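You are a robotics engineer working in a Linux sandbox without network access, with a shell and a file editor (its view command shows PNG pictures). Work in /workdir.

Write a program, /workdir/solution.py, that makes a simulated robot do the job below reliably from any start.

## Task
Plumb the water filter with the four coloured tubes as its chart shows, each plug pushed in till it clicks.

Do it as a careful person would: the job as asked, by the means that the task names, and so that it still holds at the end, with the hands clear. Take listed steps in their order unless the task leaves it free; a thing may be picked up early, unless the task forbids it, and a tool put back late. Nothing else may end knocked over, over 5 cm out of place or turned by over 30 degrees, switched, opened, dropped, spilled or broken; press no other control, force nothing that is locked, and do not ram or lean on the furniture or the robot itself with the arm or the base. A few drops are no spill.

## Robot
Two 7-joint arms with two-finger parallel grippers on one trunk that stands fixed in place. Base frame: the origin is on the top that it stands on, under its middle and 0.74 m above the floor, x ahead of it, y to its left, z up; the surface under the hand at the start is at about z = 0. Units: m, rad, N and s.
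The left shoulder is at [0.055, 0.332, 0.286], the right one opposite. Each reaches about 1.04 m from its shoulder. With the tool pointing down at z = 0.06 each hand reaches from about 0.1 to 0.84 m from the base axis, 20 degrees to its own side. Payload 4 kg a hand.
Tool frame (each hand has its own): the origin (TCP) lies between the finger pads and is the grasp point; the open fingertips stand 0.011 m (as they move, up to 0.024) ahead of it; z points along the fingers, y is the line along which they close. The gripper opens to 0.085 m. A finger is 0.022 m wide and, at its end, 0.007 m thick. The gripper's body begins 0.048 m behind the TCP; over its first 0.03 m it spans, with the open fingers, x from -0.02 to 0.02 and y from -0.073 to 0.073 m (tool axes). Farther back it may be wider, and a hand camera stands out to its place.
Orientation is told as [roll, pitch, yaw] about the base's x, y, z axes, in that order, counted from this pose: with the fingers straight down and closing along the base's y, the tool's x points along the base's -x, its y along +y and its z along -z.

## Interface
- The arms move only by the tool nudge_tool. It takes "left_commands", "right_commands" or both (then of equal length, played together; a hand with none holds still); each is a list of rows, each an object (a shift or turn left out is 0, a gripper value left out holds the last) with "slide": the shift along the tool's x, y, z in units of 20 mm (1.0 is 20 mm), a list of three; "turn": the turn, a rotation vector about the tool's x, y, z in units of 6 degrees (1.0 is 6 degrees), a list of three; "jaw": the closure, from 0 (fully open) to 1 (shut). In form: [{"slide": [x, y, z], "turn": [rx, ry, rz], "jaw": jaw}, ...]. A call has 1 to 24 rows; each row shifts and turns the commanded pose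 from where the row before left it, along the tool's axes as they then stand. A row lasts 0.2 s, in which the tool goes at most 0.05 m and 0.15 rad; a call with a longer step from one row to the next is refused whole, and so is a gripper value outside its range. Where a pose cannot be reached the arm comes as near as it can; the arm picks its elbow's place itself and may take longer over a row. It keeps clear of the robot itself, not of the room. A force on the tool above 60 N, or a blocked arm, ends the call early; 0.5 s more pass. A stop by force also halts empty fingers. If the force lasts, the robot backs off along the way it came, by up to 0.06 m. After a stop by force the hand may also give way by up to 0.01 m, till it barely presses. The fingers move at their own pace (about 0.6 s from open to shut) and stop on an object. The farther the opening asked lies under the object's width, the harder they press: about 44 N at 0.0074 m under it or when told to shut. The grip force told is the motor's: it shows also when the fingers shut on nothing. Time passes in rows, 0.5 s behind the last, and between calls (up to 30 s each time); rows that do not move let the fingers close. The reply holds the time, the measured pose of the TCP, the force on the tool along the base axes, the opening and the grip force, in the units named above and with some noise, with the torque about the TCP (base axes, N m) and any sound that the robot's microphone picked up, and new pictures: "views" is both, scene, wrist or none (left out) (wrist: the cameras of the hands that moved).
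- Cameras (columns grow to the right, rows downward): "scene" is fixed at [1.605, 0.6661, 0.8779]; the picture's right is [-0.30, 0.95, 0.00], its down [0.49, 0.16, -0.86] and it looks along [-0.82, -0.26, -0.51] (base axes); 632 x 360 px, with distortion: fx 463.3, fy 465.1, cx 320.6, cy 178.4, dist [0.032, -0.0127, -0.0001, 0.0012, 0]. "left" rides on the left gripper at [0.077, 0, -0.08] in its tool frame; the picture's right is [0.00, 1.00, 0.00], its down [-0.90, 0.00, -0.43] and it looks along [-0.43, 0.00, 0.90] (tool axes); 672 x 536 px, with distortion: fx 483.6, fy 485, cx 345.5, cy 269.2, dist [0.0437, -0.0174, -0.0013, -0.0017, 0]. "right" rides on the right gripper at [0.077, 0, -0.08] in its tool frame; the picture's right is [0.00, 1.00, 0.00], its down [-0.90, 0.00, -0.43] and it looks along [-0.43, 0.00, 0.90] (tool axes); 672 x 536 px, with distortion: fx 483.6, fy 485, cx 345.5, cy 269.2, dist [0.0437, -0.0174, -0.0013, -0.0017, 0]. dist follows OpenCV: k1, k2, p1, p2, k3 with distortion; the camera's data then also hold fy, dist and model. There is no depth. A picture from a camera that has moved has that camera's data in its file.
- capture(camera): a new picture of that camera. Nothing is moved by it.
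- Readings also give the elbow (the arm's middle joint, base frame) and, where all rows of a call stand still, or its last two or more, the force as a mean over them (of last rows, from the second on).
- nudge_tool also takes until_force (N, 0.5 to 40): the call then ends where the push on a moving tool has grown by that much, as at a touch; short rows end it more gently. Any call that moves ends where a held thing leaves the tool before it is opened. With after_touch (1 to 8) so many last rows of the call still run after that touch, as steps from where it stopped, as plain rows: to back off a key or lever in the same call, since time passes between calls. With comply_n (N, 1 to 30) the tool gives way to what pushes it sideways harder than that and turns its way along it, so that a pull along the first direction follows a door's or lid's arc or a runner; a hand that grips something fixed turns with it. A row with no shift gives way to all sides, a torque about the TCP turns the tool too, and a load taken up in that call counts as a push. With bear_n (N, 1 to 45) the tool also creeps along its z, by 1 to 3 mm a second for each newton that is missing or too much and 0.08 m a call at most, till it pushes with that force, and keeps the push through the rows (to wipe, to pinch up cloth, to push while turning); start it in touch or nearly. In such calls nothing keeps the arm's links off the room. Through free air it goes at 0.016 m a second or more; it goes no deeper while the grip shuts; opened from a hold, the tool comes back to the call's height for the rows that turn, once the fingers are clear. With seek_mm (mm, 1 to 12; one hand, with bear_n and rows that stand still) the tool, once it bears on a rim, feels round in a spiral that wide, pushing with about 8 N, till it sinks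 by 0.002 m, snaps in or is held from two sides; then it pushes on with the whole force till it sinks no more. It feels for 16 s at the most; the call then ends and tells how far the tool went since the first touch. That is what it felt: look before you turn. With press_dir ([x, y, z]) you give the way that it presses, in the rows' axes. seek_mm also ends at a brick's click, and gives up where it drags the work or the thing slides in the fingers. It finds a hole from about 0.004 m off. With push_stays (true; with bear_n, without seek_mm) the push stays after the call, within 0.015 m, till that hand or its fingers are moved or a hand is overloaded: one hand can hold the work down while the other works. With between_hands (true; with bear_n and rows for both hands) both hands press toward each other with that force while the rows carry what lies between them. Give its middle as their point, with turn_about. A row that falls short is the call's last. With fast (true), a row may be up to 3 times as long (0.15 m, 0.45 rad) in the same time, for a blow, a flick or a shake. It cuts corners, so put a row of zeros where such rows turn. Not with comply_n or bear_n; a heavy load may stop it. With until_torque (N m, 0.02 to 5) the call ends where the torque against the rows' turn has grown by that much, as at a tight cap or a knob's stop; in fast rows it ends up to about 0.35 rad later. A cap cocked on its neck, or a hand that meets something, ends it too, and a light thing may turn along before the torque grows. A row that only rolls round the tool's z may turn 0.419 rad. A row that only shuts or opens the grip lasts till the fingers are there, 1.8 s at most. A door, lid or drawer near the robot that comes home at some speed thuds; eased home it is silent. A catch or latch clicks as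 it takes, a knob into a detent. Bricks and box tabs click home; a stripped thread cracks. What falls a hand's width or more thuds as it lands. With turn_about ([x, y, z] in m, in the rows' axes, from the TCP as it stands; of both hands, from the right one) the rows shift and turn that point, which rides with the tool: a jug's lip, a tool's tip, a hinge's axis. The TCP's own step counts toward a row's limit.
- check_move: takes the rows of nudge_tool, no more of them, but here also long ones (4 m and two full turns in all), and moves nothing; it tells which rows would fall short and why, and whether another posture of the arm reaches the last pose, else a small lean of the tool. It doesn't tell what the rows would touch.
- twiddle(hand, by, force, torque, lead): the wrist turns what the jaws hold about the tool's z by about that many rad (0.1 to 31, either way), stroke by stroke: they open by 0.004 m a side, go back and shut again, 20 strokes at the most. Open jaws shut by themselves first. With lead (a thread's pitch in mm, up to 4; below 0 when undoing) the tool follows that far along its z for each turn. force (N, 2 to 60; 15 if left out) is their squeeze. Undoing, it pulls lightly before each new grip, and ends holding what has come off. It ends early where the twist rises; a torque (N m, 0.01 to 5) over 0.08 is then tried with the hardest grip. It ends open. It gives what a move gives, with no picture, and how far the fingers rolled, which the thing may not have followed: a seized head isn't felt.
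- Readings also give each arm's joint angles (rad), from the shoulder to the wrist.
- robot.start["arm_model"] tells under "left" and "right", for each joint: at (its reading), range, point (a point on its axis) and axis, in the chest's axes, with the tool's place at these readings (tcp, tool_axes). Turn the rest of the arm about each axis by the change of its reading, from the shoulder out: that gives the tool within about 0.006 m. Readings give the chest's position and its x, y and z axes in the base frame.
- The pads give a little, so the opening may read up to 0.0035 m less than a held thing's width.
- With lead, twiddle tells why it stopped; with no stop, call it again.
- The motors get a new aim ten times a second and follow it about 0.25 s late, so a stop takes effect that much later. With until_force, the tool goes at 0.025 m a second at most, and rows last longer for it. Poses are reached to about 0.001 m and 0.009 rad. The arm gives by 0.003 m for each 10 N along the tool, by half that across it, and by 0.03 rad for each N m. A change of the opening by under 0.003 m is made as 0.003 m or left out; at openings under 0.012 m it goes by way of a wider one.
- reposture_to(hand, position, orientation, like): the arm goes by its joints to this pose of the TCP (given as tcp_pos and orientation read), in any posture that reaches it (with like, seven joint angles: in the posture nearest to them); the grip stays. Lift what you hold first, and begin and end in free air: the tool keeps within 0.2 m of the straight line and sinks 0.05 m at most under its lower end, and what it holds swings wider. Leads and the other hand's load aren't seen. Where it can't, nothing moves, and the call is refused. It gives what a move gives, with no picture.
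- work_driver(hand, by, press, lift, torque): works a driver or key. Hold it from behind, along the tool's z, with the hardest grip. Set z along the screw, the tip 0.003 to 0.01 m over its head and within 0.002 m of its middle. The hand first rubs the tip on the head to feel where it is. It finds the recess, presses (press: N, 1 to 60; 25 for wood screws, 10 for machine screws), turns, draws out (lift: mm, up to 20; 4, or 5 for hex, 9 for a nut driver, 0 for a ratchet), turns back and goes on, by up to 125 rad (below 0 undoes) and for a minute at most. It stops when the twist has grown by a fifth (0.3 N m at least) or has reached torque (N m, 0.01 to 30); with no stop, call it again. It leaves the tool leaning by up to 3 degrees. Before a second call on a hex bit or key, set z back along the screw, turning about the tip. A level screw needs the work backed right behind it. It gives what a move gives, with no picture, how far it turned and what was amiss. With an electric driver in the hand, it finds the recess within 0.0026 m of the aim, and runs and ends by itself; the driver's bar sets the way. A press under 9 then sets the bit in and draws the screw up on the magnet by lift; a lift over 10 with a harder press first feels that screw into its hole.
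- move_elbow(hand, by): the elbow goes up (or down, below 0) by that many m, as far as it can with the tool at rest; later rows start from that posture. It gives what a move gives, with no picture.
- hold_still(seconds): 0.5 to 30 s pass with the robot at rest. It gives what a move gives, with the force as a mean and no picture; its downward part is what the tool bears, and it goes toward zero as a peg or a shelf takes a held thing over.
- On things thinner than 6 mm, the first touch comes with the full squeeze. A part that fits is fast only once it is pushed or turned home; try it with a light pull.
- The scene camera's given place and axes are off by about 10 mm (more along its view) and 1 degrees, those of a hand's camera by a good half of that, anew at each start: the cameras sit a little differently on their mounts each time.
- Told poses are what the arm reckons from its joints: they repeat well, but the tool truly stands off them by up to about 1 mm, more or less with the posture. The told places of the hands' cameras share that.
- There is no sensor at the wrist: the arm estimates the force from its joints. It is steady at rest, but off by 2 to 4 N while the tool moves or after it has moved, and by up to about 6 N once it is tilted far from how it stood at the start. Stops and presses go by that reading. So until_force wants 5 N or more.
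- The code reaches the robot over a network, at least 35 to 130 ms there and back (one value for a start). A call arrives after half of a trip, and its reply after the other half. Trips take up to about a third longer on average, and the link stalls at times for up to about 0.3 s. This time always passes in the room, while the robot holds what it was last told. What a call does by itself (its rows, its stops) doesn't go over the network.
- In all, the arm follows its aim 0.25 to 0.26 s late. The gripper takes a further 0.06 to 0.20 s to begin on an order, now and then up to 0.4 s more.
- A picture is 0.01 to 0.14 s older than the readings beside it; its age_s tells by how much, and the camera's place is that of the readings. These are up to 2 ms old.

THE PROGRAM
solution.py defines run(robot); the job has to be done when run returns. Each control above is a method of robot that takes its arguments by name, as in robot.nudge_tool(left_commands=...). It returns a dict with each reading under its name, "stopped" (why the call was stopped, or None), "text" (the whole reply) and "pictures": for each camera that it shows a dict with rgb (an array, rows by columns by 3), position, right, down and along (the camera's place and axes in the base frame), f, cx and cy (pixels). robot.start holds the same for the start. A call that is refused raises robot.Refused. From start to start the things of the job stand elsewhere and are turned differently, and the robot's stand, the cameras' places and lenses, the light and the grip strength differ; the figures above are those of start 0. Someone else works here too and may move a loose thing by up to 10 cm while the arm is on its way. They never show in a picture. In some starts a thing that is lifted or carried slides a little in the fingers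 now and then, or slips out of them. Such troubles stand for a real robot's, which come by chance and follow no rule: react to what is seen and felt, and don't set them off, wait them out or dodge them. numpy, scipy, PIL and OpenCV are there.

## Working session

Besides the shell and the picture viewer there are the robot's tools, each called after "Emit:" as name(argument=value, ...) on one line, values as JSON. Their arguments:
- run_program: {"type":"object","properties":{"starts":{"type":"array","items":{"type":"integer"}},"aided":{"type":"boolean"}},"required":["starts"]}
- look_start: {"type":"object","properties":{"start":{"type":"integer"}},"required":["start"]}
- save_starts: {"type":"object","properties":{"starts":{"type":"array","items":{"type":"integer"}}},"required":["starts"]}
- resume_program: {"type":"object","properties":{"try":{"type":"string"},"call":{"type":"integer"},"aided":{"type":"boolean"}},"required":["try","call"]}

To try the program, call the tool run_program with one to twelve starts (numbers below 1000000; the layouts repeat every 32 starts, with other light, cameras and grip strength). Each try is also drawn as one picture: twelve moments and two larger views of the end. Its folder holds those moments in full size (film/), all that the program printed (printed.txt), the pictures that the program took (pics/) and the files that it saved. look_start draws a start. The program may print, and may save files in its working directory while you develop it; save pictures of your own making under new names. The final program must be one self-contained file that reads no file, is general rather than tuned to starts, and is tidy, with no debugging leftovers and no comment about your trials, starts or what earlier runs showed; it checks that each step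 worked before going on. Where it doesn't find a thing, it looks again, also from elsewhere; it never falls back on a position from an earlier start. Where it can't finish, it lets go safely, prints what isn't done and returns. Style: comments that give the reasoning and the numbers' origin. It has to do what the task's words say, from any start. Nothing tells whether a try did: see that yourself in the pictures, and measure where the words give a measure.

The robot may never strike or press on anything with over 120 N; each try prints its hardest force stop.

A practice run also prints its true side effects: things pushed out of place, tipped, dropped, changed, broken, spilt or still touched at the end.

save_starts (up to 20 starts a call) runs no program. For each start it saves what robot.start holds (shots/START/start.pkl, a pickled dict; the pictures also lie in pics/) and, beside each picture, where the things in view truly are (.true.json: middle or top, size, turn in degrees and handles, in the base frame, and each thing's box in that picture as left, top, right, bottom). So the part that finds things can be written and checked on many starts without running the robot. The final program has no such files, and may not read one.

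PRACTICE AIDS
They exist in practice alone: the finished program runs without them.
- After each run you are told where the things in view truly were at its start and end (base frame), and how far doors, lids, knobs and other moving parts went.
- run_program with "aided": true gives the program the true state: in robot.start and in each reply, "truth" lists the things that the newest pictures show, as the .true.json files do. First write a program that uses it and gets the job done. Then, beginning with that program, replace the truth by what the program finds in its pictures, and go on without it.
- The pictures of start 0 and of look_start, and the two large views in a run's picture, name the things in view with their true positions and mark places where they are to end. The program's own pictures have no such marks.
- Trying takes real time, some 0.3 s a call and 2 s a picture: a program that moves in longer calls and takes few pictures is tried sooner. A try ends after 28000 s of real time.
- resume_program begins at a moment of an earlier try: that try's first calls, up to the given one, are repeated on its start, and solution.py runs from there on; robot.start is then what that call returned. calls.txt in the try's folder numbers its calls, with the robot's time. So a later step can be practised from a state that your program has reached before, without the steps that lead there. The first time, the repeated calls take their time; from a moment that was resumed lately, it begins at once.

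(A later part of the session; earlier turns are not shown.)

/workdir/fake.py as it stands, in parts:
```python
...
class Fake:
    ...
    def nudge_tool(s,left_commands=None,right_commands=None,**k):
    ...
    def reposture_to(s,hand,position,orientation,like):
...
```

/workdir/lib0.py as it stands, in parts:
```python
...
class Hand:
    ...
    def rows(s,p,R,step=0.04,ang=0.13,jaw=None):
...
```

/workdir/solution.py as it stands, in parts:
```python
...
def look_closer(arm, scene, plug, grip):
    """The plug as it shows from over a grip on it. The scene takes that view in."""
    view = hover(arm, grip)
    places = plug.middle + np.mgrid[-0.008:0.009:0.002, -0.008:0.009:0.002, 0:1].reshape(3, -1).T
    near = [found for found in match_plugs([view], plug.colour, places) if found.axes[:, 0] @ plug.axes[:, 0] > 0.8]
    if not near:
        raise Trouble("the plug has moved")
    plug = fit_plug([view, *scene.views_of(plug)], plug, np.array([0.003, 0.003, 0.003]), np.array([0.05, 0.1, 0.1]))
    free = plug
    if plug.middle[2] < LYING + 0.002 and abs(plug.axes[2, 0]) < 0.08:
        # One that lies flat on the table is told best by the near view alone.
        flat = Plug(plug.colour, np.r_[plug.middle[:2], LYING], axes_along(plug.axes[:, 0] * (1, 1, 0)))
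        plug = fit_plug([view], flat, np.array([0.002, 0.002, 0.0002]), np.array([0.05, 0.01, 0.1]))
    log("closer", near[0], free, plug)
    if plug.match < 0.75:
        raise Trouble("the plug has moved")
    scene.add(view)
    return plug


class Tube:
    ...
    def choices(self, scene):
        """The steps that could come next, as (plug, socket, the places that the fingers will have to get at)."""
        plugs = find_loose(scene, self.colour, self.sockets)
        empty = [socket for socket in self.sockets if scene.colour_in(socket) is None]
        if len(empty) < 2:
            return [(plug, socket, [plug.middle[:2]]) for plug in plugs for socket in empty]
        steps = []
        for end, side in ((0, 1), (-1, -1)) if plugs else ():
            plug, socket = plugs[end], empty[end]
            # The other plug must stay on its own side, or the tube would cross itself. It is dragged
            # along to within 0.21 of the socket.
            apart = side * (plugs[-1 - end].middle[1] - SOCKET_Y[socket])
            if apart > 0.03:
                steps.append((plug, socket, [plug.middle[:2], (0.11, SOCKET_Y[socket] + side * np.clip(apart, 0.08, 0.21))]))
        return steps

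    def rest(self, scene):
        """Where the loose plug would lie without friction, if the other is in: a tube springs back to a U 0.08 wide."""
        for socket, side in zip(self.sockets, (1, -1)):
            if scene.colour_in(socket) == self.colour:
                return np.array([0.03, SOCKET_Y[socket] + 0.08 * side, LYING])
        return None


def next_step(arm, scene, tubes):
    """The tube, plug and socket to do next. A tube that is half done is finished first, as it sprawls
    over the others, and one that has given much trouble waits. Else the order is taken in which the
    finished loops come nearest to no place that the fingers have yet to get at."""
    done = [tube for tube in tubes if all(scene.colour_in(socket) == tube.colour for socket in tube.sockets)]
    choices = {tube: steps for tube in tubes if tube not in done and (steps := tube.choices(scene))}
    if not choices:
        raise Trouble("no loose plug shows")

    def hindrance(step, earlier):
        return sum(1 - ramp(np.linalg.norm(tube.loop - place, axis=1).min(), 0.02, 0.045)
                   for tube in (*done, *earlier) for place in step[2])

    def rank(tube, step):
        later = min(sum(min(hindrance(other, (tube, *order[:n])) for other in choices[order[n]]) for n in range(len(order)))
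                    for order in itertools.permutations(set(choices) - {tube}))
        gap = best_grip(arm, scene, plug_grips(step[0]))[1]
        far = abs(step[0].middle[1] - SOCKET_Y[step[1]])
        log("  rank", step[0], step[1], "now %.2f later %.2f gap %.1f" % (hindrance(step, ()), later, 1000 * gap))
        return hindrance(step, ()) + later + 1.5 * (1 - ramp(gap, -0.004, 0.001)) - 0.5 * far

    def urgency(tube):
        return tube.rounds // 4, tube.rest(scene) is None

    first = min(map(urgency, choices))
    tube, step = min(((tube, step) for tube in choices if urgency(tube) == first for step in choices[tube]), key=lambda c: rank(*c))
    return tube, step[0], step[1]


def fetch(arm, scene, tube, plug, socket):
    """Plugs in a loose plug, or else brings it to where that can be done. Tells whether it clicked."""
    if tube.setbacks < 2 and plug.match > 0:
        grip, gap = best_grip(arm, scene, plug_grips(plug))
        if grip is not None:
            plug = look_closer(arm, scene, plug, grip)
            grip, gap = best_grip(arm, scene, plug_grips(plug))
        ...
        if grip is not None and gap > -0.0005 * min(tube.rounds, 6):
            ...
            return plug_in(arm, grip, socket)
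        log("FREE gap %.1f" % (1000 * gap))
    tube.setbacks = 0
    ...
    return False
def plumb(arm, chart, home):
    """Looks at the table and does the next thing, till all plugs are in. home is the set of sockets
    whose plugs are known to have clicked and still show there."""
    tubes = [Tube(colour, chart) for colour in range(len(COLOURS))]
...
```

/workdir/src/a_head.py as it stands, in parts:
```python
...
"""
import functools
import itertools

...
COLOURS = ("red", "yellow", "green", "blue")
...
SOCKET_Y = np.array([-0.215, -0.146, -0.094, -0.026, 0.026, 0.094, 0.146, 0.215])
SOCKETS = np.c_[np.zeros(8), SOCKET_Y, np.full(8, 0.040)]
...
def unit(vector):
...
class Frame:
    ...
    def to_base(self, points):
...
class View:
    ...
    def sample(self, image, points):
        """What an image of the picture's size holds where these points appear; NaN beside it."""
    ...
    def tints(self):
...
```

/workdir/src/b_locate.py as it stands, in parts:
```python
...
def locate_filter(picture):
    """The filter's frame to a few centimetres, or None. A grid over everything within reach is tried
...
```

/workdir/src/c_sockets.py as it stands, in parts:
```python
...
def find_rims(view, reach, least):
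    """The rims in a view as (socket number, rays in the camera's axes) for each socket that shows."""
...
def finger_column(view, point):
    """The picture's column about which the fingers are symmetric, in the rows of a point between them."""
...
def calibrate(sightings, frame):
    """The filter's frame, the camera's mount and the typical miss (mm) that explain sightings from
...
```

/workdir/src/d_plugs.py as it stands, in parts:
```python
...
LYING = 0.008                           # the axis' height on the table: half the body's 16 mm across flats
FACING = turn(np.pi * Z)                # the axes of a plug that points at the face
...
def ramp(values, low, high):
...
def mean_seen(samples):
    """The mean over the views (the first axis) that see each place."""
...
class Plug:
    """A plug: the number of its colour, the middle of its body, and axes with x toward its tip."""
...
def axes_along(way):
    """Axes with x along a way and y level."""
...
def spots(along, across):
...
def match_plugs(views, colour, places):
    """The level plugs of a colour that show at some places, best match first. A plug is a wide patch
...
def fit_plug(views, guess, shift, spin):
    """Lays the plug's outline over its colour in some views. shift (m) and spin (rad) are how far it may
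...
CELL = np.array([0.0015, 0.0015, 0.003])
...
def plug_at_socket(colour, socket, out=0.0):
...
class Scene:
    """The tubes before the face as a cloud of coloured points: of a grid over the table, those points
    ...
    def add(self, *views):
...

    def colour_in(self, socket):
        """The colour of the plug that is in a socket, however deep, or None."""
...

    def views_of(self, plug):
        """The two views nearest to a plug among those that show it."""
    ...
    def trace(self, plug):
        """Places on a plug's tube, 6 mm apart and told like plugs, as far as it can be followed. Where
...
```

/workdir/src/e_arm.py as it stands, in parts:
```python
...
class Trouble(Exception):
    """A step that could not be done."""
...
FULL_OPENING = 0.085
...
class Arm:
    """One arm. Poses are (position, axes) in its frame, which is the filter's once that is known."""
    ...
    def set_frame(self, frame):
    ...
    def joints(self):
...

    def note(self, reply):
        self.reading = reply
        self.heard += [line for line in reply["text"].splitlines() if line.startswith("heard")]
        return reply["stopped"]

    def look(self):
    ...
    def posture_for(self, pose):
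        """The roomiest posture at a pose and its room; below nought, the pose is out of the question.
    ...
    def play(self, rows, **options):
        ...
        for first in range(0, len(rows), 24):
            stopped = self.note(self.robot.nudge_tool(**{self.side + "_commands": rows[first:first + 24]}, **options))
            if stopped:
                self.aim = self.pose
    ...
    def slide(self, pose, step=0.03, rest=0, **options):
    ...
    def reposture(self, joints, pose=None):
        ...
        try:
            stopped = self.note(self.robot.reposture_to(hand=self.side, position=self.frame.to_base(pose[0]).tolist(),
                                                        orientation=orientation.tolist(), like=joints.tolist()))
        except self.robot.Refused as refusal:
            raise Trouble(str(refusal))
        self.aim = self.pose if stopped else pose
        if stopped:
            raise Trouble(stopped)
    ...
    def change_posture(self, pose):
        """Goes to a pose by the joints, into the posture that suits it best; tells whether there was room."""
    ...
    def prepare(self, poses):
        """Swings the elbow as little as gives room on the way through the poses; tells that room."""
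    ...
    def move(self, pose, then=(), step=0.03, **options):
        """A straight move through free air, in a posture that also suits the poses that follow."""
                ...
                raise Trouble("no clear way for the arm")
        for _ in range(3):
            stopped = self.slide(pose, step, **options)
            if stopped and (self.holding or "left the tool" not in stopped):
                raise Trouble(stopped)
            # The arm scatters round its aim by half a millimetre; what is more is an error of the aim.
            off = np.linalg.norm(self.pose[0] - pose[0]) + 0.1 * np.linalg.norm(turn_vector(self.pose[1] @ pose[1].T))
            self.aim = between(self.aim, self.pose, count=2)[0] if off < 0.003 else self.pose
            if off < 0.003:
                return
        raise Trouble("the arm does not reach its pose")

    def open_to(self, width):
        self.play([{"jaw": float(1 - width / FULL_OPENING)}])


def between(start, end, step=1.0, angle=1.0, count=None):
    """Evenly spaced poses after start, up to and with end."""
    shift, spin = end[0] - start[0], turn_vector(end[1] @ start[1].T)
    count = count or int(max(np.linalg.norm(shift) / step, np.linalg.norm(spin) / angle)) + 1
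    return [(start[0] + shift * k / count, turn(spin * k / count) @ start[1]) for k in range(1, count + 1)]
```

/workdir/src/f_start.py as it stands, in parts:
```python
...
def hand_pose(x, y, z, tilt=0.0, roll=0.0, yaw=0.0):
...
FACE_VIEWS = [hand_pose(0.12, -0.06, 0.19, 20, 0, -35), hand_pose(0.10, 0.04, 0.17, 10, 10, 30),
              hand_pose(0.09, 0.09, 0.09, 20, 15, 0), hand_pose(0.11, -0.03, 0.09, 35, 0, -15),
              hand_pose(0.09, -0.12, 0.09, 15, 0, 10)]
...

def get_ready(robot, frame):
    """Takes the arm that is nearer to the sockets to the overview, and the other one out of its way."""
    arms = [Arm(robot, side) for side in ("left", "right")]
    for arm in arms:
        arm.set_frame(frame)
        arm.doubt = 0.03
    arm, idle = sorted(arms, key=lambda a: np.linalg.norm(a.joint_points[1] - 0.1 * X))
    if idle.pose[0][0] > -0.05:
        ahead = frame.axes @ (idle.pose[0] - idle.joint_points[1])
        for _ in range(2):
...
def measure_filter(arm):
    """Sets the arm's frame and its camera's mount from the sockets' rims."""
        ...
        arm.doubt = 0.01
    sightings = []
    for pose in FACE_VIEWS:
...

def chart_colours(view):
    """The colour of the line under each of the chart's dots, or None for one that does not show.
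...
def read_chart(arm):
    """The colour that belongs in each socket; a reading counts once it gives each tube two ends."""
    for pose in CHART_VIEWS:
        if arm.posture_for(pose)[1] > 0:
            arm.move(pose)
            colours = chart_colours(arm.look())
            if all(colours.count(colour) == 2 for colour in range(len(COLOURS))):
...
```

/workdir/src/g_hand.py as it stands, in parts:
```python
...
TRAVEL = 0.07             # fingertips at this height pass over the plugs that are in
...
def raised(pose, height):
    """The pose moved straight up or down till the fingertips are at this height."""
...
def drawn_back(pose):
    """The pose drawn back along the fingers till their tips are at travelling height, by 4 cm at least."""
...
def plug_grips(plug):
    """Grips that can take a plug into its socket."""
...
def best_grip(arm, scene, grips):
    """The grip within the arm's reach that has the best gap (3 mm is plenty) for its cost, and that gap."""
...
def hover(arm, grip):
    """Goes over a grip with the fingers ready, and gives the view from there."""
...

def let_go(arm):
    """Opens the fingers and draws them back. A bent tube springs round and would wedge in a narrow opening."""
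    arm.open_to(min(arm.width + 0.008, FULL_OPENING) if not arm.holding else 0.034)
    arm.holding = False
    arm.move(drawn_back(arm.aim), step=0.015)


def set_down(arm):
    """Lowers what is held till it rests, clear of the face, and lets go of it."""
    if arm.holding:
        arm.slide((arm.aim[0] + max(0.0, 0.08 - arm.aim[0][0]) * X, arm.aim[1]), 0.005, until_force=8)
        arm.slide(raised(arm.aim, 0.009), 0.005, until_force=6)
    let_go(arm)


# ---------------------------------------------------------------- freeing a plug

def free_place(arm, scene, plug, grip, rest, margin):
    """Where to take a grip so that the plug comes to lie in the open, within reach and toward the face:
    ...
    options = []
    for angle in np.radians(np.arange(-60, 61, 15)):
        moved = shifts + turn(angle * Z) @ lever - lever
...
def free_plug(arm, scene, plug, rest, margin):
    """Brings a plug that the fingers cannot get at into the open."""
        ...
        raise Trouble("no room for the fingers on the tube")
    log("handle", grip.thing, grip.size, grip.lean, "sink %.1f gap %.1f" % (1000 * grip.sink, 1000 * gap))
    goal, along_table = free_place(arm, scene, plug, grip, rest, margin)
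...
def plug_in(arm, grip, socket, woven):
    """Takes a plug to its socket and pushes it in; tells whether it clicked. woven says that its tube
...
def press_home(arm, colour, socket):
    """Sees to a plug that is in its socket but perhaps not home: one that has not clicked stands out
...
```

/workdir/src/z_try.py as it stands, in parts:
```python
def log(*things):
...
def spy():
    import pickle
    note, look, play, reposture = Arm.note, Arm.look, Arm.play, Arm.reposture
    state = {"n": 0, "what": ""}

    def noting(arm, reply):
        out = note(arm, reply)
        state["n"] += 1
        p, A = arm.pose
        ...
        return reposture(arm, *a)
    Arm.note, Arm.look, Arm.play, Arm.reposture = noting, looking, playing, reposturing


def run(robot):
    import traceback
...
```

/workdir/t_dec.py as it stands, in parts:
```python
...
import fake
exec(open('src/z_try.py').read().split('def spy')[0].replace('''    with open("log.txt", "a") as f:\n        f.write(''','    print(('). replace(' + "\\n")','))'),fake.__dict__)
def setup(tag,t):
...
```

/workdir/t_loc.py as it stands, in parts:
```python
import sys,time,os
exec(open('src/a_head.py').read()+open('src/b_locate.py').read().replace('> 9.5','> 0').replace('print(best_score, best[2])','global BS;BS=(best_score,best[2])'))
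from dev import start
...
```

```bash
cd /workdir && cat > src/h_job.py <<'E'


# ---------------------------------------------------------------- the job

# Overlapping views of the table; they are staggered, so that a tube's height shows whichever way it runs.
SURVEY = [hand_pose(0.12, -0.21, 0.25, -12), hand_pose(0.17, -0.09, 0.25, -12), hand_pose(0.23, -0.05, 0.24, 0, 10),
          hand_pose(0.11, 0.02, 0.25, -12, 12), hand_pose(0.15, 0.13, 0.23, -12, 17)]
# Where those views are moved to when a step has failed, so that what was hidden shows.
ELSEWHERE = np.array([(0, 0, 0), (0.025, -0.03, -0.01), (0, -0.05, 0.02)])
ROUNDS = 48               # six for each plug


def survey(arm, shift):
    arm.open_to(FULL_OPENING)
    views = []
    for position, axes in SURVEY if arm.aim[0][1] < -0.03 else SURVEY[::-1]:
        pose = position + shift, axes
        # A view that the arm cannot get to may be done without.
        with contextlib.suppress(Trouble):
            # With the upper arm bent back over the shoulder, rows would wind up the first joint.
            if arm.joints[1] > 0 or not arm.change_posture(pose):
                arm.move(pose)
            views.append(arm.look())
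    if len(views) < 3:
        raise Trouble("the table could not be looked at")
    return Scene(views)


def look_closer(arm, scene, plug, grip):
    """The plug as it shows from over a grip on it. The scene takes that view in."""
    view = hover(arm, grip)
    places = plug.middle + np.mgrid[-0.008:0.009:0.002, -0.008:0.009:0.002, 0:1].reshape(3, -1).T
    if not any(found.axes[:, 0] @ plug.axes[:, 0] > 0.8 for found in match_plugs([view], plug.colour, places)):
        raise Trouble("the plug has moved")
    plug = fit_plug([view, *scene.views_of(plug)], plug, np.array([0.003, 0.003, 0.003]), np.array([0.05, 0.1, 0.1]))
    if plug.middle[2] < LYING + 0.002 and abs(plug.axes[2, 0]) < 0.08:
        # One that lies flat on the table is told best by the near view alone.
        flat = Plug(plug.colour, np.r_[plug.middle[:2], LYING], axes_along(plug.axes[:, 0] * (1, 1, 0)))
        plug = fit_plug([view], flat, np.array([0.002, 0.002, 0.0002]), np.array([0.05, 0.01, 0.1]))
    log("closer", plug)
    if plug.match < 0.75:
        raise Trouble("the plug has moved")
    scene.add(view)
    return plug


class Tube:
    """One of the four tubes: its two sockets, which of them it is plugged into, and how the work on
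    it has gone since its last click."""

    def __init__(self, colour, chart):
        self.colour = colour
        self.sockets = [socket for socket, wanted in enumerate(chart) if wanted == colour]
        self.plugged = []
        self.rounds = self.setbacks = 0
        # Plugged in, it hovers over the table as half an ellipse, 0.185 deep.
        ends, angles = SOCKET_Y[self.sockets], np.linspace(0, np.pi, 60)
        self.centre, self.radii = np.array([0, ends.mean()]), np.array([0.185, np.ptp(ends) / 2])
        self.loop = self.centre + self.radii * np.c_[np.sin(angles), np.cos(angles)]

    @property
    def done(self):
        return len(self.plugged) == 2

    @property
    def rest(self):
        """Where the loose plug would lie without friction, if the other is in: a tube springs back to a U 0.08 wide."""
        for socket in self.plugged:
            return np.array([0.03, SOCKET_Y[socket] + 0.08 * np.sign(self.centre[1] - SOCKET_Y[socket]), LYING])
        return None

    def weaves(self, plug, socket):
        """Whether a plug would have to be lifted out of this tube's loop to get to a socket."""
        inside = np.linalg.norm((plug.middle[:2] - self.centre) / self.radii) < 1
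        return inside and not self.sockets[0] < socket < self.sockets[1]

    def loose_plugs(self, scene):
        """Its loose plugs, from left to right. If none shows, the tube is followed from its plugged
        end, and its far end is taken for the plug."""
        plugs = []
        for rough in scene.rough_plugs(self.colour, self.plugged)[:4]:
            views = scene.views_of(rough)
            if views and len(plugs + self.plugged) < 2 and all(np.linalg.norm(rough.middle - p.middle) > 0.015 for p in plugs):
                plug = fit_plug(views, rough, np.array([0.003, 0.003, 0.004]), np.array([0.05, 0.1, 0.15]))
                log("  loose", rough, plug)
                if rough.match + plug.match > 1.6 and plug.middle[2] > 0:
                    plugs.append(plug)
        if not plugs and self.plugged:
            ends = scene.trace(plug_at_socket(self.colour, self.plugged[0]))[-1:]
            plugs = [Plug(self.colour, end.middle, end.axes @ FACING) for end in ends]
        return sorted(plugs, key=lambda plug: plug.middle[1])

    def choices(self, scene):
        """The steps that could come next, as (plug, socket, the places that the fingers will have to get at)."""
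        plugs = self.loose_plugs(scene)
        if self.plugged:
            return [(plug, socket, [plug.middle[:2]]) for plug in plugs for socket in set(self.sockets) - set(self.plugged)]
        steps = []
        for end, side in ((0, 1), (-1, -1)) if plugs else ():
            plug, socket = plugs[end], self.sockets[end]
            # The other plug must stay on its own side, or the tube would cross itself. It is dragged
            # along to within 0.21 of the socket.
            apart = side * (plugs[-1 - end].middle[1] - SOCKET_Y[socket])
            if apart > 0.03:
                steps.append((plug, socket, [plug.middle[:2], (0.11, SOCKET_Y[socket] + side * np.clip(apart, 0.08, 0.21))]))
        return steps


def next_step(arm, scene, tubes):
    """The tube, plug and socket to do next. A tube that is half done is finished first, as it sprawls
    over the others, and one that has given much trouble waits. Else the order is taken in which the
    finished loops least hinder the fingers and enclose the fewest loose plugs."""
    done = [tube for tube in tubes if tube.done]
    choices = {tube: steps for tube in tubes if not tube.done and (steps := tube.choices(scene))}
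    if not choices:
        raise Trouble("no loose plug shows")

    def hindrance(step, earlier):
        plug, socket, places = step
        return sum(sum(1 - ramp(np.linalg.norm(tube.loop - place, axis=1).min(), 0.02, 0.045) for place in places)
                   + 1.5 * tube.weaves(plug, socket) for tube in (*done, *earlier))

    def rank(tube, step):
        later = min(sum(min(hindrance(other, (tube, *order[:n])) for other in choices[order[n]]) for n in range(len(order)))
                    for order in itertools.permutations(set(choices) - {tube}))
        gap = best_grip(arm, scene, plug_grips(step[0]))[1]
        far = abs(step[0].middle[1] - SOCKET_Y[step[1]])
        log("  rank", step[0], step[1], "now %.2f later %.2f gap %.1f" % (hindrance(step, ()), later, 1000 * gap))
        return hindrance(step, ()) + later + 1.5 * (1 - ramp(gap, -0.004, 0.001)) - 0.5 * far

    def urgency(tube):
        return tube.rounds // 4, not tube.plugged

    first = min(map(urgency, choices))
    tube, step = min(((tube, step) for tube in choices if urgency(tube) == first for step in choices[tube]), key=lambda c: rank(*c))
    return tube, step[0], step[1]


def fetch(arm, scene, tube, plug, socket, woven):
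    """Plugs in a loose plug, or else brings it to where that can be done. Tells whether it clicked."""
    if tube.setbacks < 2 and plug.match > 0:
        grip, gap = best_grip(arm, scene, plug_grips(plug))
        if grip is not None:
            plug = look_closer(arm, scene, plug, grip)
            grip, gap = best_grip(arm, scene, plug_grips(plug))
        # The cloud is a little fatter than the tubes, so when it takes long a tighter grip is worth a try.
        if grip is not None and gap > -0.0005 * min(tube.rounds, 6):
            log("grip", grip.lean, "sink %.1f gap %.1f" % (1000 * grip.sink, 1000 * gap), "woven" * woven)
            return plug_in(arm, grip, socket, woven)
        log("FREE gap %.1f" % (1000 * gap))
    tube.setbacks = 0
    free_plug(arm, scene, plug, tube.rest, 0.03 + 0.003 * (tube.rounds % 4))
    return False


def plumb(arm, chart, home):
    """Looks at the table and does the next thing, till all plugs are in. home is the set of sockets
    whose plugs are known to be home and still show there."""
    tubes = [Tube(colour, chart) for colour in range(len(COLOURS))]
    troubles, doubted = 0, set()
    for rounds_left in range(ROUNDS, -1, -1):
        tube = None
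        try:
            scene = survey(arm, ELSEWHERE[troubles % len(ELSEWHERE)])
            filled = {socket for socket, colour in enumerate(chart) if scene.shows_in(socket, colour)} - doubted
            home &= filled
            log("=== t", arm.reading["clock"], "filled", filled, "home", home if home != filled else "")
            if len(home) == len(SOCKETS) or not rounds_left:
                return
            for each in tubes:
                each.plugged = sorted(filled.intersection(each.sockets))
            if filled - home:
                socket = min(filled - home, key=lambda s: tubes[chart[s]].rounds)
                # Should it be a loose plug that only lies before the socket, the next round takes it for one.
                tube, doubted = tubes[chart[socket]], {socket}
                clicked = press_home(arm, tube.colour, socket)
                doubted = set()
            else:
                doubted = set()
                tube, plug, socket = next_step(arm, scene, tubes)
                log("next", plug, socket)
                clicked = fetch(arm, scene, tube, plug, socket, any(t.done and t.weaves(plug, socket) for t in tubes))
            troubles = 0
            tube.rounds += 1
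            if clicked:
                home.add(socket)
                tube.rounds = tube.setbacks = 0
        except Trouble as trouble:
            log("TROUBLE", trouble)
            troubles += 1
            if tube:
                tube.rounds += 1
                tube.setbacks += 1
            set_down(arm)


def run(robot):
    chart, home = None, set()
    try:
        arm = get_ready(robot, find_filter(robot))
        measure_filter(arm)
        chart = read_chart(arm)
        plumb(arm, chart, home)
    except Trouble as trouble:
        print(f"Stopped, as {trouble}.")
    if chart is None:
        print("Not done: no tube is plugged in.")
    elif len(home) < len(chart):
        missing = [f"{COLOURS[colour]} in socket {socket + 1}" for socket, colour in enumerate(chart) if socket not in home]
        print("Not done (sockets counted from the left):", ", ".join(missing))
    else:
        print("All eight plugs are home.")
E
python - <<'E'
p='src/d_plugs.py'; s=open(p).read()
a=s.index('    def colour_in('); b=s.index('    def views_of(')
s=s[:a]+'''    def shows_in(self, socket, colour):
        """Whether a plug of this colour shows in a socket, however deep."""
        body = SOCKETS[socket] + spots((14, 17, 20), (2, 5))
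        return mean_seen([view.sample(view.tints[0], body)[:, colour] for view in self.views]).mean() > 0.6

    def rough_plugs(self, colour, plugged):
        """The plugs of a colour but for those in some sockets, best match first. A plug's body fills
        a ball of 8 mm, which a tube does by half at most."""
        cloud = self.cloud(colour)
        filled = cloud.query_ball_point(cloud.data, 0.008, return_length=True) * CELL.prod() / (4.19 * 0.008 ** 3)
        places = cloud.data[(filled > 0.6) & (cloud.data[:, 2] < 0.055)]
        for socket in plugged:
            places = places[np.linalg.norm((places - SOCKETS[socket]) * (0.6, 1, 0.7), axis=1) > 0.025]
        return match_plugs(self.views, colour, places[::len(places) // 1500 + 1])

'''+s[b:]
open(p,'w').write(s)

p='src/a_head.py'; s=open(p).read()
s=s.replace('import functools\n','import contextlib\nimport functools\n')
open(p,'w').write(s)

p='src/g_hand.py'; s=open(p).read()
a=s.index('def let_go('); b=s.index('# ---------------------------------------------------------------- freeing')
s=s[:a]+'''def let_go(arm):
    """Opens the fingers and draws them back. A bent tube springs round and would wedge in a narrow opening."""
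    arm.open_to(0.034 if arm.holding else min(arm.width + 0.008, FULL_OPENING))
    arm.holding = False
    arm.prepare([drawn_back(arm.aim)])
    arm.slide(drawn_back(arm.aim), 0.015)


def set_down(arm):
    """Lowers what is held till it rests, clear of the face, and takes the fingers out from among the tubes."""
    if arm.holding:
        arm.slide((arm.aim[0] + max(0.0, 0.08 - arm.aim[0][0]) * X, arm.aim[1]), 0.005, until_force=8)
        arm.slide(raised(arm.aim, 0.009), 0.005, until_force=6)
    if arm.holding or arm.aim[0][2] < raised(arm.aim, TRAVEL - 0.005)[0][2]:
        let_go(arm)


'''+s[b:]
s=s.replace('np.arange(-60, 61, 15)','np.arange(-45, 46, 15)')
open(p,'w').write(s)

p='src/e_arm.py'; s=open(p).read()
s=s.replace('''            stopped = self.note(self.robot.nudge_tool(**{self.side + "_commands": rows[first:first + 24]}, **options))
''','''            stopped = self.call(self.robot.nudge_tool, **{self.side + "_commands": rows[first:first + 24]}, **options)
''')
s=s.replace('''        try:
            stopped = self.note(self.robot.reposture_to(hand=self.side, position=self.frame.to_base(pose[0]).tolist(),
                                                        orientation=orientation.tolist(), like=joints.tolist()))
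        except self.robot.Refused as refusal:
            raise Trouble(str(refusal))
        self.aim''','''        stopped = self.call(self.robot.reposture_to, hand=self.side, position=self.frame.to_base(pose[0]).tolist(),
                            orientation=orientation.tolist(), like=joints.tolist())
        self.aim''')
s=s.replace('''    def note(self, reply):
        self.reading = reply
        self.heard += [line for line in reply["text"].splitlines() if line.startswith("heard")]
        return reply["stopped"]
''','''    def call(self, control, **arguments):
        """Calls one of the robot's moves and takes in its reply. Gives why it was stopped or refused, or None."""
        try:
            self.reading = control(**arguments)
        except self.robot.Refused as refusal:
            return str(refusal)
        self.heard += [line for line in self.reading["text"].splitlines() if line.startswith("heard")]
        return self.reading["stopped"]
''')
open(p,'w').write(s)

p='src/f_start.py'; s=open(p).read()
s=s.replace('''def get_ready(robot, frame):''','''def find_filter(robot):
    """The filter's rough frame. If it does not show, the hands may be hiding it: they rise and draw in
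    toward their shoulders bit by bit, and all cameras look again."""
    arms = [Arm(robot, side) for side in ("left", "right")]
    for _ in range(4):
        for camera in ("scene", "left", "right"):
            frame = locate_filter(robot.capture(camera=camera)["pictures"][camera])
            if frame is not None:
                for arm in arms:
                    arm.set_frame(frame)
                return arms
        for arm in arms:
            inward = unit((arm.joint_points[1] - arm.aim[0]) * (1, 1, 0))
            arm.slide((arm.aim[0] + 0.04 * inward + 0.01 * Z, arm.aim[1]), 0.005, until_force=7)
    raise Trouble("the filter does not show")


def get_ready(arms):''')
s=s.replace('''    arms = [Arm(robot, side) for side in ("left", "right")]
    for arm in arms:
        arm.set_frame(frame)
        arm.doubt = 0.03
''','''    for arm in arms:
        arm.doubt = 0.03
''')
s=s.replace('ahead = frame.axes @','ahead = idle.frame.axes @')
s=s.replace('''    """The filter's rough frame. If it does not show,''','''    """Both arms, set to the filter's rough frame. If it does not show,''').replace('''the hands may be hiding it: they rise and draw in
    toward their shoulders bit by bit, and all cameras look again."""''','''the hands may be hiding it:
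    they rise and draw in toward their shoulders bit by bit, and all cameras look again."""''')
a=s.index('    sightings = []'); b=s.index('def chart_colours')
s=s[:a]+'''    for _ in range(3):
        sightings, miss = [], np.inf
        for pose in FACE_VIEWS:
            with contextlib.suppress(Trouble):
                arm.move(pose)
                view = arm.look()
                rims = find_rims(view, 0.006 if len(sightings) > 1 else 0.02, 0.6)
                log("rims", [r[0] for r in rims])
                if len(rims) > 1:
                    point = arm.pose[0] + 0.008 * arm.pose[1][:, 2]
                    sightings.append((view.picture, rims, arm.frame.to_base(point), finger_column(view, point)))
                    frame, arm.mount, miss = calibrate(sightings, arm.frame)
                    arm.set_frame(frame)
                    log("CAL", *frame.numbers.round(5), *arm.mount.round(5), round(miss, 3))
        # A pixel is 0.3 mm on the face in these views.
        if len(sightings) > 2 and miss < 0.5:
            arm.doubt = 0.0
            return
    raise Trouble("the sockets could not be measured")


'''+s[b:]
s=s.replace('''        if arm.posture_for(pose)[1] > 0:
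            arm.move(pose)
            colours''','''        with contextlib.suppress(Trouble):
            arm.move(pose)
            colours''')
open(p,'w').write(s)

p='src/h_job.py'; s=open(p).read()
s=s.replace('get_ready(robot, find_filter(robot))','get_ready(find_filter(robot))')
open(p,'w').write(s)

p='src/z_try.py'; s=open(p).read()
s=s.replace('note, look, play, reposture = Arm.note,','note, look, play, reposture = Arm.call,')
s=s.replace('''    def noting(arm, reply):
        out = note(arm, reply)
''','''    def noting(arm, control, **k):
        out = note(arm, control, **k)
        reply = arm.reading
''').replace('Arm.note, Arm.look, Arm.play, Arm.reposture =','Arm.call, Arm.look, Arm.play, Arm.reposture =')
s=s[:s.index('def run(')]+'''real_run = run


def run(robot):
    import traceback
    spy()
    try:
        real_run(robot)
    except Exception as e:
        open("log.txt", "a").write(traceback.format_exc())
        print("CRASH", repr(e)[:100])
'''
open(p,'w').write(s)
E
cat src/f_start.py | sed -n 10,60p; grep -n 'get_ready\|loose_plugs\|colour_in\|find_loose\|\.rest(' *.py | grep -v solution
```

```text
FACE_VIEWS = [hand_pose(0.12, -0.06, 0.19, 20, 0, -35), hand_pose(0.10, 0.04, 0.17, 10, 10, 30),
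              hand_pose(0.09, 0.09, 0.09, 20, 15, 0), hand_pose(0.11, -0.03, 0.09, 35, 0, -15),
              hand_pose(0.09, -0.12, 0.09, 15, 0, 10)]
CHART_VIEWS = [hand_pose(0.13, -0.20, 0.43, 63, 0, -35), hand_pose(0.10, -0.15, 0.41, 62, 0, -30),
               hand_pose(0.12, -0.25, 0.43, 60, 0, -45)]


def find_filter(robot):
    """Both arms, set to the filter's rough frame. If it does not show, the hands may be hiding it:
    they rise and draw in toward their shoulders bit by bit, and all cameras look again."""
    arms = [Arm(robot, side) for side in ("left", "right")]
    for _ in range(4):
        for camera in ("scene", "left", "right"):
            frame = locate_filter(robot.capture(camera=camera)["pictures"][camera])
            if frame is not None:
                for arm in arms:
                    arm.set_frame(frame)
                return arms
        for arm in arms:
            inward = unit((arm.joint_points[1] - arm.aim[0]) * (1, 1, 0))
            arm.slide((arm.aim[0] + 0.04 * inward + 0.01 * Z, arm.aim[1]), 0.005, until_force=7)
    raise Trouble("the filter does not show")


def get_ready(arms):
    """Takes the arm that is nearer to the sockets to the overview, and the other one out of its way."""
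    for arm in arms:
        arm.doubt = 0.03
    arm, idle = sorted(arms, key=lambda a: np.linalg.norm(a.joint_points[1] - 0.1 * X))
    if idle.pose[0][0] > -0.05:
        ahead = idle.frame.axes @ (idle.pose[0] - idle.joint_points[1])
        for _ in range(2):
            idle.reposture(idle.joints - np.eye(7)[0] * np.arctan2(ahead[1], ahead[0]) * idle.joint_axes[0, 2] / 2)
    posture, room = arm.posture_for(OVERVIEW)
    if room < 0:
        raise Trouble("the filter is out of reach")
    x, y, z = arm.pose[0]
    if x < 0 and y > -0.295:
        # A finger may be behind the board: lift the tips over its top, but no more, for the shelf.
        while z < 0.534:
            z = min(z + 0.04, 0.535)
            arm.reposture(arm.bend_to(arm.joints, np.array([x, y, z])))
    for joints in arm.blend(posture, [np.array([max(x, 0.09), min(y - 0.02, -0.15), z])]):
        arm.reposture(joints)
    arm.wrist_middle = arm.posture_for(hand_pose(0.1, 0.0, 0.1, 20))[0][6]
    return arm


def measure_filter(arm):
    """Sets the arm's frame and its camera's mount from the sockets' rims."""
    view = View(arm.look().picture)
rounds.py:20:        sc=Scene(vs); pl=[p for c in range(4) for p in sc.loose_plugs(c)]
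t36.py:9:get_ready(r,Frame(0.5034,0.4694,5.4983))
t_a3.py:4:arm=get_ready(r,r.frame); arm.doubt=0; pose=SURVEY[-1]; self=arm
t_arm2.py:7:    arm=get_ready(r,r.frame); arm.doubt=0
t_dec.py:8:    arm=get_ready(r,r.frame); arm.doubt=0
t_dec.py:18:        g,gap=best_grip(arm,sc,handles(arm,sc,plug)); print('P2',P(g.thing),g.size,g.lean,g.sink,gap); free_place(arm,sc,plug,g,tube.rest(sc),0.03); print('%.1f s'%(time.time()-t0))
t_go.py:14:    a=get_ready(r,Frame(*LOC[n]))
t_r.py:4:pl=find_loose(scene,2,[2,5])
t_r2.py:11:    arm=get_ready(r,fr); arm.doubt=0
t_scene.py:19:        pl=[p for c in range(4) for p in sc.loose_plugs(c)]; t2=time.time()
t_scene.py:20:        print(a,len(sc.points),[sc.colour_in(s) for s in range(8)],'%.1f %.1f'%(t1-t,t2-t1)); ims.append(show(sc,pl,[sc.trace(p) for p in pl],1200))
```

```bash
cd /workdir && ls && cat build.sh && wc -l src/* && ./build.sh z_try.py && python -c "import solution" && echo ok
```

```text
ba0.pkl
ba0.py
ba0_old.pkl
ba1.py
brief.sh
build.sh
data.py
dev.py
e1.py
fake.py
kin.py
l0.txt
l1.txt
lib0.py
loc0.pkl
loc1.pkl
m1.py
m2.py
m3.py
mkexp.py
mont.py
pics
rl.py
rounds.py
runs
shots
solution.py
src
src_v1
start0
t36.py
t_a3.py
t_arm.py
t_arm2.py
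t_b.py
t_col.py
t_dec.py
t_edge.py
t_f.py
t_fin.py
t_go.py
t_l.py
t_loc.py
t_mask.py
t_plug.py
t_r.py
t_r2.py
t_scene.py
t_st.py
t_sym.py
t_w.py
v
#!/bin/bash
cd /workdir; cat src/[a-y]_*.py ${1:+src/$1} > solution.py
  118 src/a_head.py
   65 src/b_locate.py
   80 src/c_sockets.py
  247 src/d_plugs.py
  308 src/e_arm.py
  109 src/f_start.py
  376 src/g_hand.py
  212 src/h_job.py
   56 src/z_try.py
 1571 total
ok
```

```bash
cd /workdir && cat src/a_*.py src/b_*.py src/c_*.py
```

```text
"""Plumb the water filter: find it, read its chart, and plug in the four tubes with one hand.

Nearly everything is reckoned in the filter's frame: the origin lies on the table under the middle
of the face with the sockets, x points out of that face, y along it to a viewer's right, z up.
Lengths are in metres. The sizes of the filter and the plugs were measured in hand-camera pictures.
"""
import contextlib
import functools
import itertools

import cv2
import numpy as np
from scipy.optimize import least_squares
from scipy.spatial import ConvexHull, cKDTree
from scipy.spatial.transform import Rotation

X, Y, Z = np.eye(3)
COLOURS = ("red", "yellow", "green", "blue")

# The filter: eight sockets in a row, each a dark disc round a hole, and above them the chart,
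# which draws that row to a smaller scale as eight black dots with a coloured line under each.
SOCKET_Y = np.array([-0.215, -0.146, -0.094, -0.026, 0.026, 0.094, 0.146, 0.215])
SOCKETS = np.c_[np.zeros(8), SOCKET_Y, np.full(8, 0.040)]
DISC_RADIUS = 0.011
CHART_X = -0.091
DOTS = np.c_[np.full(8, CHART_X), 0.813 * SOCKET_Y, np.full(8, 0.414)]
DOT_RADIUS = 0.0058


# ---------------------------------------------------------------- geometry and cameras

def turn(vector):
    """The rotation matrix of a rotation vector."""
    return cv2.Rodrigues(np.asarray(vector, float))[0]


def turn_vector(matrix):
    return Rotation.from_matrix(matrix).as_rotvec()


def unit(vector):
    return vector / np.linalg.norm(vector)


class Frame:
    """An upright frame that stands on the table, given by its place and yaw in the base frame."""

    def __init__(self, x=0.0, y=0.0, yaw=0.0):
        self.numbers = np.array([x, y, yaw])
        self.origin = np.array([x, y, 0.0])
        self.axes = turn(yaw * Z)

    def from_base(self, points):
        return (np.asarray(points) - self.origin) @ self.axes

    def to_base(self, points):
        return np.asarray(points) @ self.axes.T + self.origin


class View:
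    """A picture and its camera in a frame. mount is how the camera truly sits, as a shift and a
    rotation vector in the camera's own axes."""

    def __init__(self, picture, frame=Frame(), mount=np.zeros(6)):
        self.picture = picture
        self.rgb = picture["rgb"]
        told = Rotation.from_matrix(np.array([picture[k] for k in ("right", "down", "along")]).T).as_matrix()
        self.position = frame.from_base(picture["position"] + told @ mount[:3])
        self.axes = frame.axes.T @ told @ turn(mount[3:])
        self.focal = np.array([picture["f"], picture.get("fy", picture["f"])])
        self.centre = np.array([picture["cx"], picture["cy"]])
        self.dist = np.array(picture.get("dist", np.zeros(5)), float)
        self.blind = np.zeros(self.rgb.shape[:2], np.uint8)

    def project(self, points):
        """Pixels of points (any shape, x y z last); those behind or far beside the camera land outside."""
        local = (points - self.position) @ self.axes
        depth = np.maximum(local[..., 2], 1e-4)
        x, y = np.clip(local[..., 0] / depth, -1.5, 1.5), np.clip(local[..., 1] / depth, -1.5, 1.5)
        k1, k2, p1, p2, k3 = self.dist
        r2 = np.minimum(x * x + y * y, 2.0)
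        gain = 1 + r2 * (k1 + r2 * (k2 + r2 * k3))
        u = x * gain + 2 * p1 * x * y + p2 * (r2 + 2 * x * x)
        v = y * gain + p1 * (r2 + 2 * y * y) + 2 * p2 * x * y
        return np.stack([u, v], -1) * self.focal + self.centre

    def ray(self, pixel):
        flat = cv2.undistortPoints(((np.asarray(pixel, float) - self.centre) / self.focal).reshape(1, 1, 2),
                                   np.eye(3), self.dist).ravel()
        return self.axes @ np.r_[flat, 1.0]

    def sample(self, image, points):
        """What an image of the picture's size holds where these points appear; NaN beside it."""
        return read_pixels(image, self.project(points))

    def cover(self, corners):
        """Marks the part of the picture that a solid hides."""
        cv2.fillConvexPoly(self.blind, cv2.convexHull(self.project(corners).astype(np.int32)), 1)

    def tints(self):
        return tint_maps(self)


def read_pixels(image, pixels):
    """Bilinear look-up at pixels of any shape."""
    flat = pixels.reshape(-1, 2).astype(np.float32)
    count, row = len(flat), 1024          # remap takes no side over 32767, so fold the list into rows
    flat = np.pad(flat, ((0, row - count % row), (0, 0))).reshape(-1, row, 2)
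    values = cv2.remap(image, flat, None, cv2.INTER_LINEAR, borderValue=(np.nan,) * 4)
    return values.reshape((-1,) + image.shape[2:])[:count].reshape(pixels.shape[:-1] + image.shape[2:])


def log_colour(rgb, blur):
    """Log RGB: light and colour cast then only add a constant. The 10 keeps dark noise down."""
    return np.log(cv2.GaussianBlur(rgb.astype(np.float32), (0, 0), blur) + 10)


# ---------------------------------------------------------------- finding the filter roughly

# Coloured patches as (middle, ways to white next to it, log colour against that white, weight).
LABELS = [((-0.017, y, 0.152), [(0, 0, 0.055), (0, 0, -0.045)], colour, 2.0) for y, colour in
          ((-0.12, (-1.0, -1.0, -1.0)), (0.0, (-0.12, -0.5, -1.2)), (0.12, (-1.0, -0.25, -0.25)))]
SWATCHES = [((CHART_X, -0.177, z), [(0, -0.026, 0)], colour, 1.0) for z, colour in
            ((0.323, (-0.2, -1.6, -1.6)), (0.299, (0.0, -0.15, -1.8)),
             (0.275, (-1.6, -0.4, -1.1)), (0.251, (-1.6, -0.85, 0.0)))]
SPOTS = ([(s, [(0, 0.02, 0), (0, -0.02, 0), (0, 0, 0.017)], (-1.0, -1.0, -1.0), 0.7) for s in SOCKETS]
         + [(d, [(0, 0.014, 0), (0, -0.014, 0)], (-1.0, -1.0, -1.0), 0.4) for d in DOTS])


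def patch_score(view, image, poses, patches):
    """How well the patches show at each pose (x, y, z, yaw) of the filter. A hidden patch only
    fails to add its share, so an arm in front of the filter does no harm."""
    cos, sin = np.cos(poses[:, 3]), np.sin(poses[:, 3])

    def colour_at(p):
        placed = poses[:, :3] + np.c_[cos * p[0] - sin * p[1], sin * p[0] + cos * p[1], np.full(len(poses), p[2])]
        return view.sample(image, placed)

    shade_counts_half = np.eye(3) - 0.5 / 3
    total = 0
    for middle, ways, colour, weight in patches:
        expected = shade_counts_half @ colour
        inner = colour_at(middle)
        shares = []
        for way in ways:
            seen = np.nan_to_num(inner - colour_at(np.add(middle, way))) @ shade_counts_half
            size = np.linalg.norm(seen, axis=1) + 1e-6
            strength = np.tanh(2.5 * size / np.linalg.norm(expected))
            shares.append(strength * np.clip((seen @ unit(expected) / size - 0.6) / 0.35, 0, 1))
        total = total + weight * np.min(shares, axis=0)
    facing = (view.position[0] - poses[:, 0]) * cos + (view.position[1] - poses[:, 1]) * sin > 0.05
    return total * facing


def refine_place(view, image, pose):
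    """A shrinking random search round a pose of the filter; gives the best pose and its score."""
    random = np.random.default_rng(0)
    for spread, count in ((1.0, 5000), (0.4, 1500), (0.15, 500)):
        trials = np.vstack([pose, pose + spread * random.normal(size=(count, 4)) * (0.015, 0.015, 0.012, 0.1)])
        scores = patch_score(view, image, trials, LABELS + SWATCHES + SPOTS)
        pose = trials[scores.argmax()]
    return pose, scores.max()


def locate_filter(picture):
    """The filter's frame to a few centimetres, or None. A grid over everything within reach is tried
    on the big labels, then its best places are refined on all marks. The height is left free by
    3 cm, since a camera's axes may be a degree off. Half of the marks' weight must show."""
    view = View(picture)
    grid = np.stack(np.meshgrid(np.arange(0.1, 1.0, 0.02), np.arange(-0.9, 0.9, 0.02), (-0.025, 0, 0.025),
                                np.radians(np.arange(0, 360, 8))), -1).reshape(-1, 4)
    scores = patch_score(view, log_colour(view.rgb, 1.5), grid, LABELS)
    image = log_colour(view.rgb, 0.7)
    found = []
    for _ in range(25):
        pose = grid[scores.argmax()]
        scores[np.abs((grid - pose) / (0.035, 0.035, 0.03, 0.2)).max(axis=1) < 1] = 0
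        found.append(refine_place(view, image, pose))
    pose, score = max(found, key=lambda f: f[1])
    return Frame(*pose[[0, 1, 3]]) if score > 9.5 else None


# ---------------------------------------------------------------- sockets and calibration

def rim_pixels(view, shade, socket, reach, least):
    """Pixels on the rim of a socket's disc, sought within reach of where it should be; None unless
    that share (least) of the rim shows. shade is the picture's log brightness."""
    angles = np.linspace(0, 2 * np.pi, 60, endpoint=False)
    spokes = np.outer(np.cos(angles), Y) + np.outer(np.sin(angles), Z)
    steps = np.arange(-reach, reach + 1e-6, 0.0007)
    centres = socket + np.array([y * Y + z * Z for y in steps for z in steps])
    inner, outer = (view.sample(shade, centres[:, None] + (DISC_RADIUS + d) * spokes) for d in (-0.0013, 0.0013))
    centre = centres[np.clip(np.nan_to_num(outer - inner), 0, 0.4).sum(axis=1).argmax()]

    radii = DISC_RADIUS + np.linspace(-0.0025, 0.0025, 51)
    profile = np.exp(np.nan_to_num(view.sample(shade, centre + radii[:, None, None] * spokes)))
    dark, light = profile[:8].mean(axis=0), profile[-8:].mean(axis=0)
    # The rim lies where the brightness is half way from the disc's to the face's.
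    rim = radii[-1] - 0.005 * np.clip((profile - dark) / np.maximum(light - dark, 1e-3), 0, 1).mean(axis=0)
    good = (light > 1.3 * dark) & (dark > 5) & (np.abs(rim - DISC_RADIUS) < 0.0012)
    if good.mean() < least:
        return None
    terms = np.c_[spokes[:, 1:], np.ones(len(angles))]
    circle = least_squares(lambda c: (terms @ c - rim)[good], (0, 0, DISC_RADIUS), loss="cauchy", f_scale=0.0002).x
    good &= np.abs(terms @ circle - rim) < 0.0005
    return view.project(centre + rim[good, None] * spokes[good]) if good.mean() >= least else None


def find_rims(view, reach, least):
    """The rims in a view as (socket number, rays in the camera's axes) for each socket that shows."""
    shade = np.log(cv2.GaussianBlur(view.rgb.astype(np.float32).mean(axis=2), (0, 0), 0.6) + 2)
    rims = []
    for number, socket in enumerate(SOCKETS):
        pixels = rim_pixels(view, shade, socket, reach, least)
        if pixels is not None:
            rims.append((number, np.array([view.ray(p) for p in pixels]) @ view.axes))
    return rims


def rim_errors(position, axes, rims):
    """By how many mm the rays miss their rims on the face."""
    errors = []
    for number, rays in rims:
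        rays = rays @ axes.T
        hits = position - rays * (position[0] / rays[:, :1])
        errors.append(1000 * (np.linalg.norm(hits - SOCKETS[number], axis=1) - DISC_RADIUS))
    return np.concatenate(errors)


def socket_shift(view):
    """Where the sockets are in a view against where they should be: the arm stands off its reckoning
    by up to a millimetre, and differently in each posture."""
    rims = find_rims(view, 0.003, 0.4)
    if not rims:
        return np.zeros(3)
    return least_squares(lambda s: np.r_[0.5 * rim_errors(view.position - s / 1000, view.axes, rims), s],
                         np.zeros(3)).x / 1000


def finger_column(view, point):
    """The picture's column about which the fingers are symmetric, in the rows of a point between them."""
    column, row = view.project(point).astype(int)
    slopes = np.diff(log_colour(view.rgb, 1.0)[row - 12:row + 12].mean(axis=2), axis=1)
    mirrored = sum(np.convolve(slope, slope) for slope in slopes)[2 * column - 120:2 * column + 120]
    return column - 60 + (mirrored.argmin() + 1) / 2


def calibrate(sightings, frame):
    """The filter's frame, the camera's mount and the typical miss (mm) that explain sightings from
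    several sides: (picture, rims, a point between the fingers in the base frame, its column).
    The mount is held near nought by its stated scatter: 6 mm, more along the view, and 0.6 degrees."""
    def errors(numbers):
        placed, mount = Frame(*numbers[:3]), numbers[3:]
        parts = [mount / (0.006, 0.006, 0.012, 0.01, 0.01, 0.01)]
        for picture, rims, point, column in sightings:
            view = View(picture, placed, mount)
            # The points of one rim err together, so that they count as a few only.
            parts += [0.5 * rim_errors(view.position, view.axes, rims), view.project(placed.from_base(point))[:1] - column]
        return np.concatenate(parts)

    fit = least_squares(errors, np.r_[frame.numbers, np.zeros(6)], x_scale=0.01, loss="soft_l1", f_scale=0.5)
    return Frame(*fit.x[:3]), fit.x[3:], 2 * np.median(np.abs(fit.fun))
```

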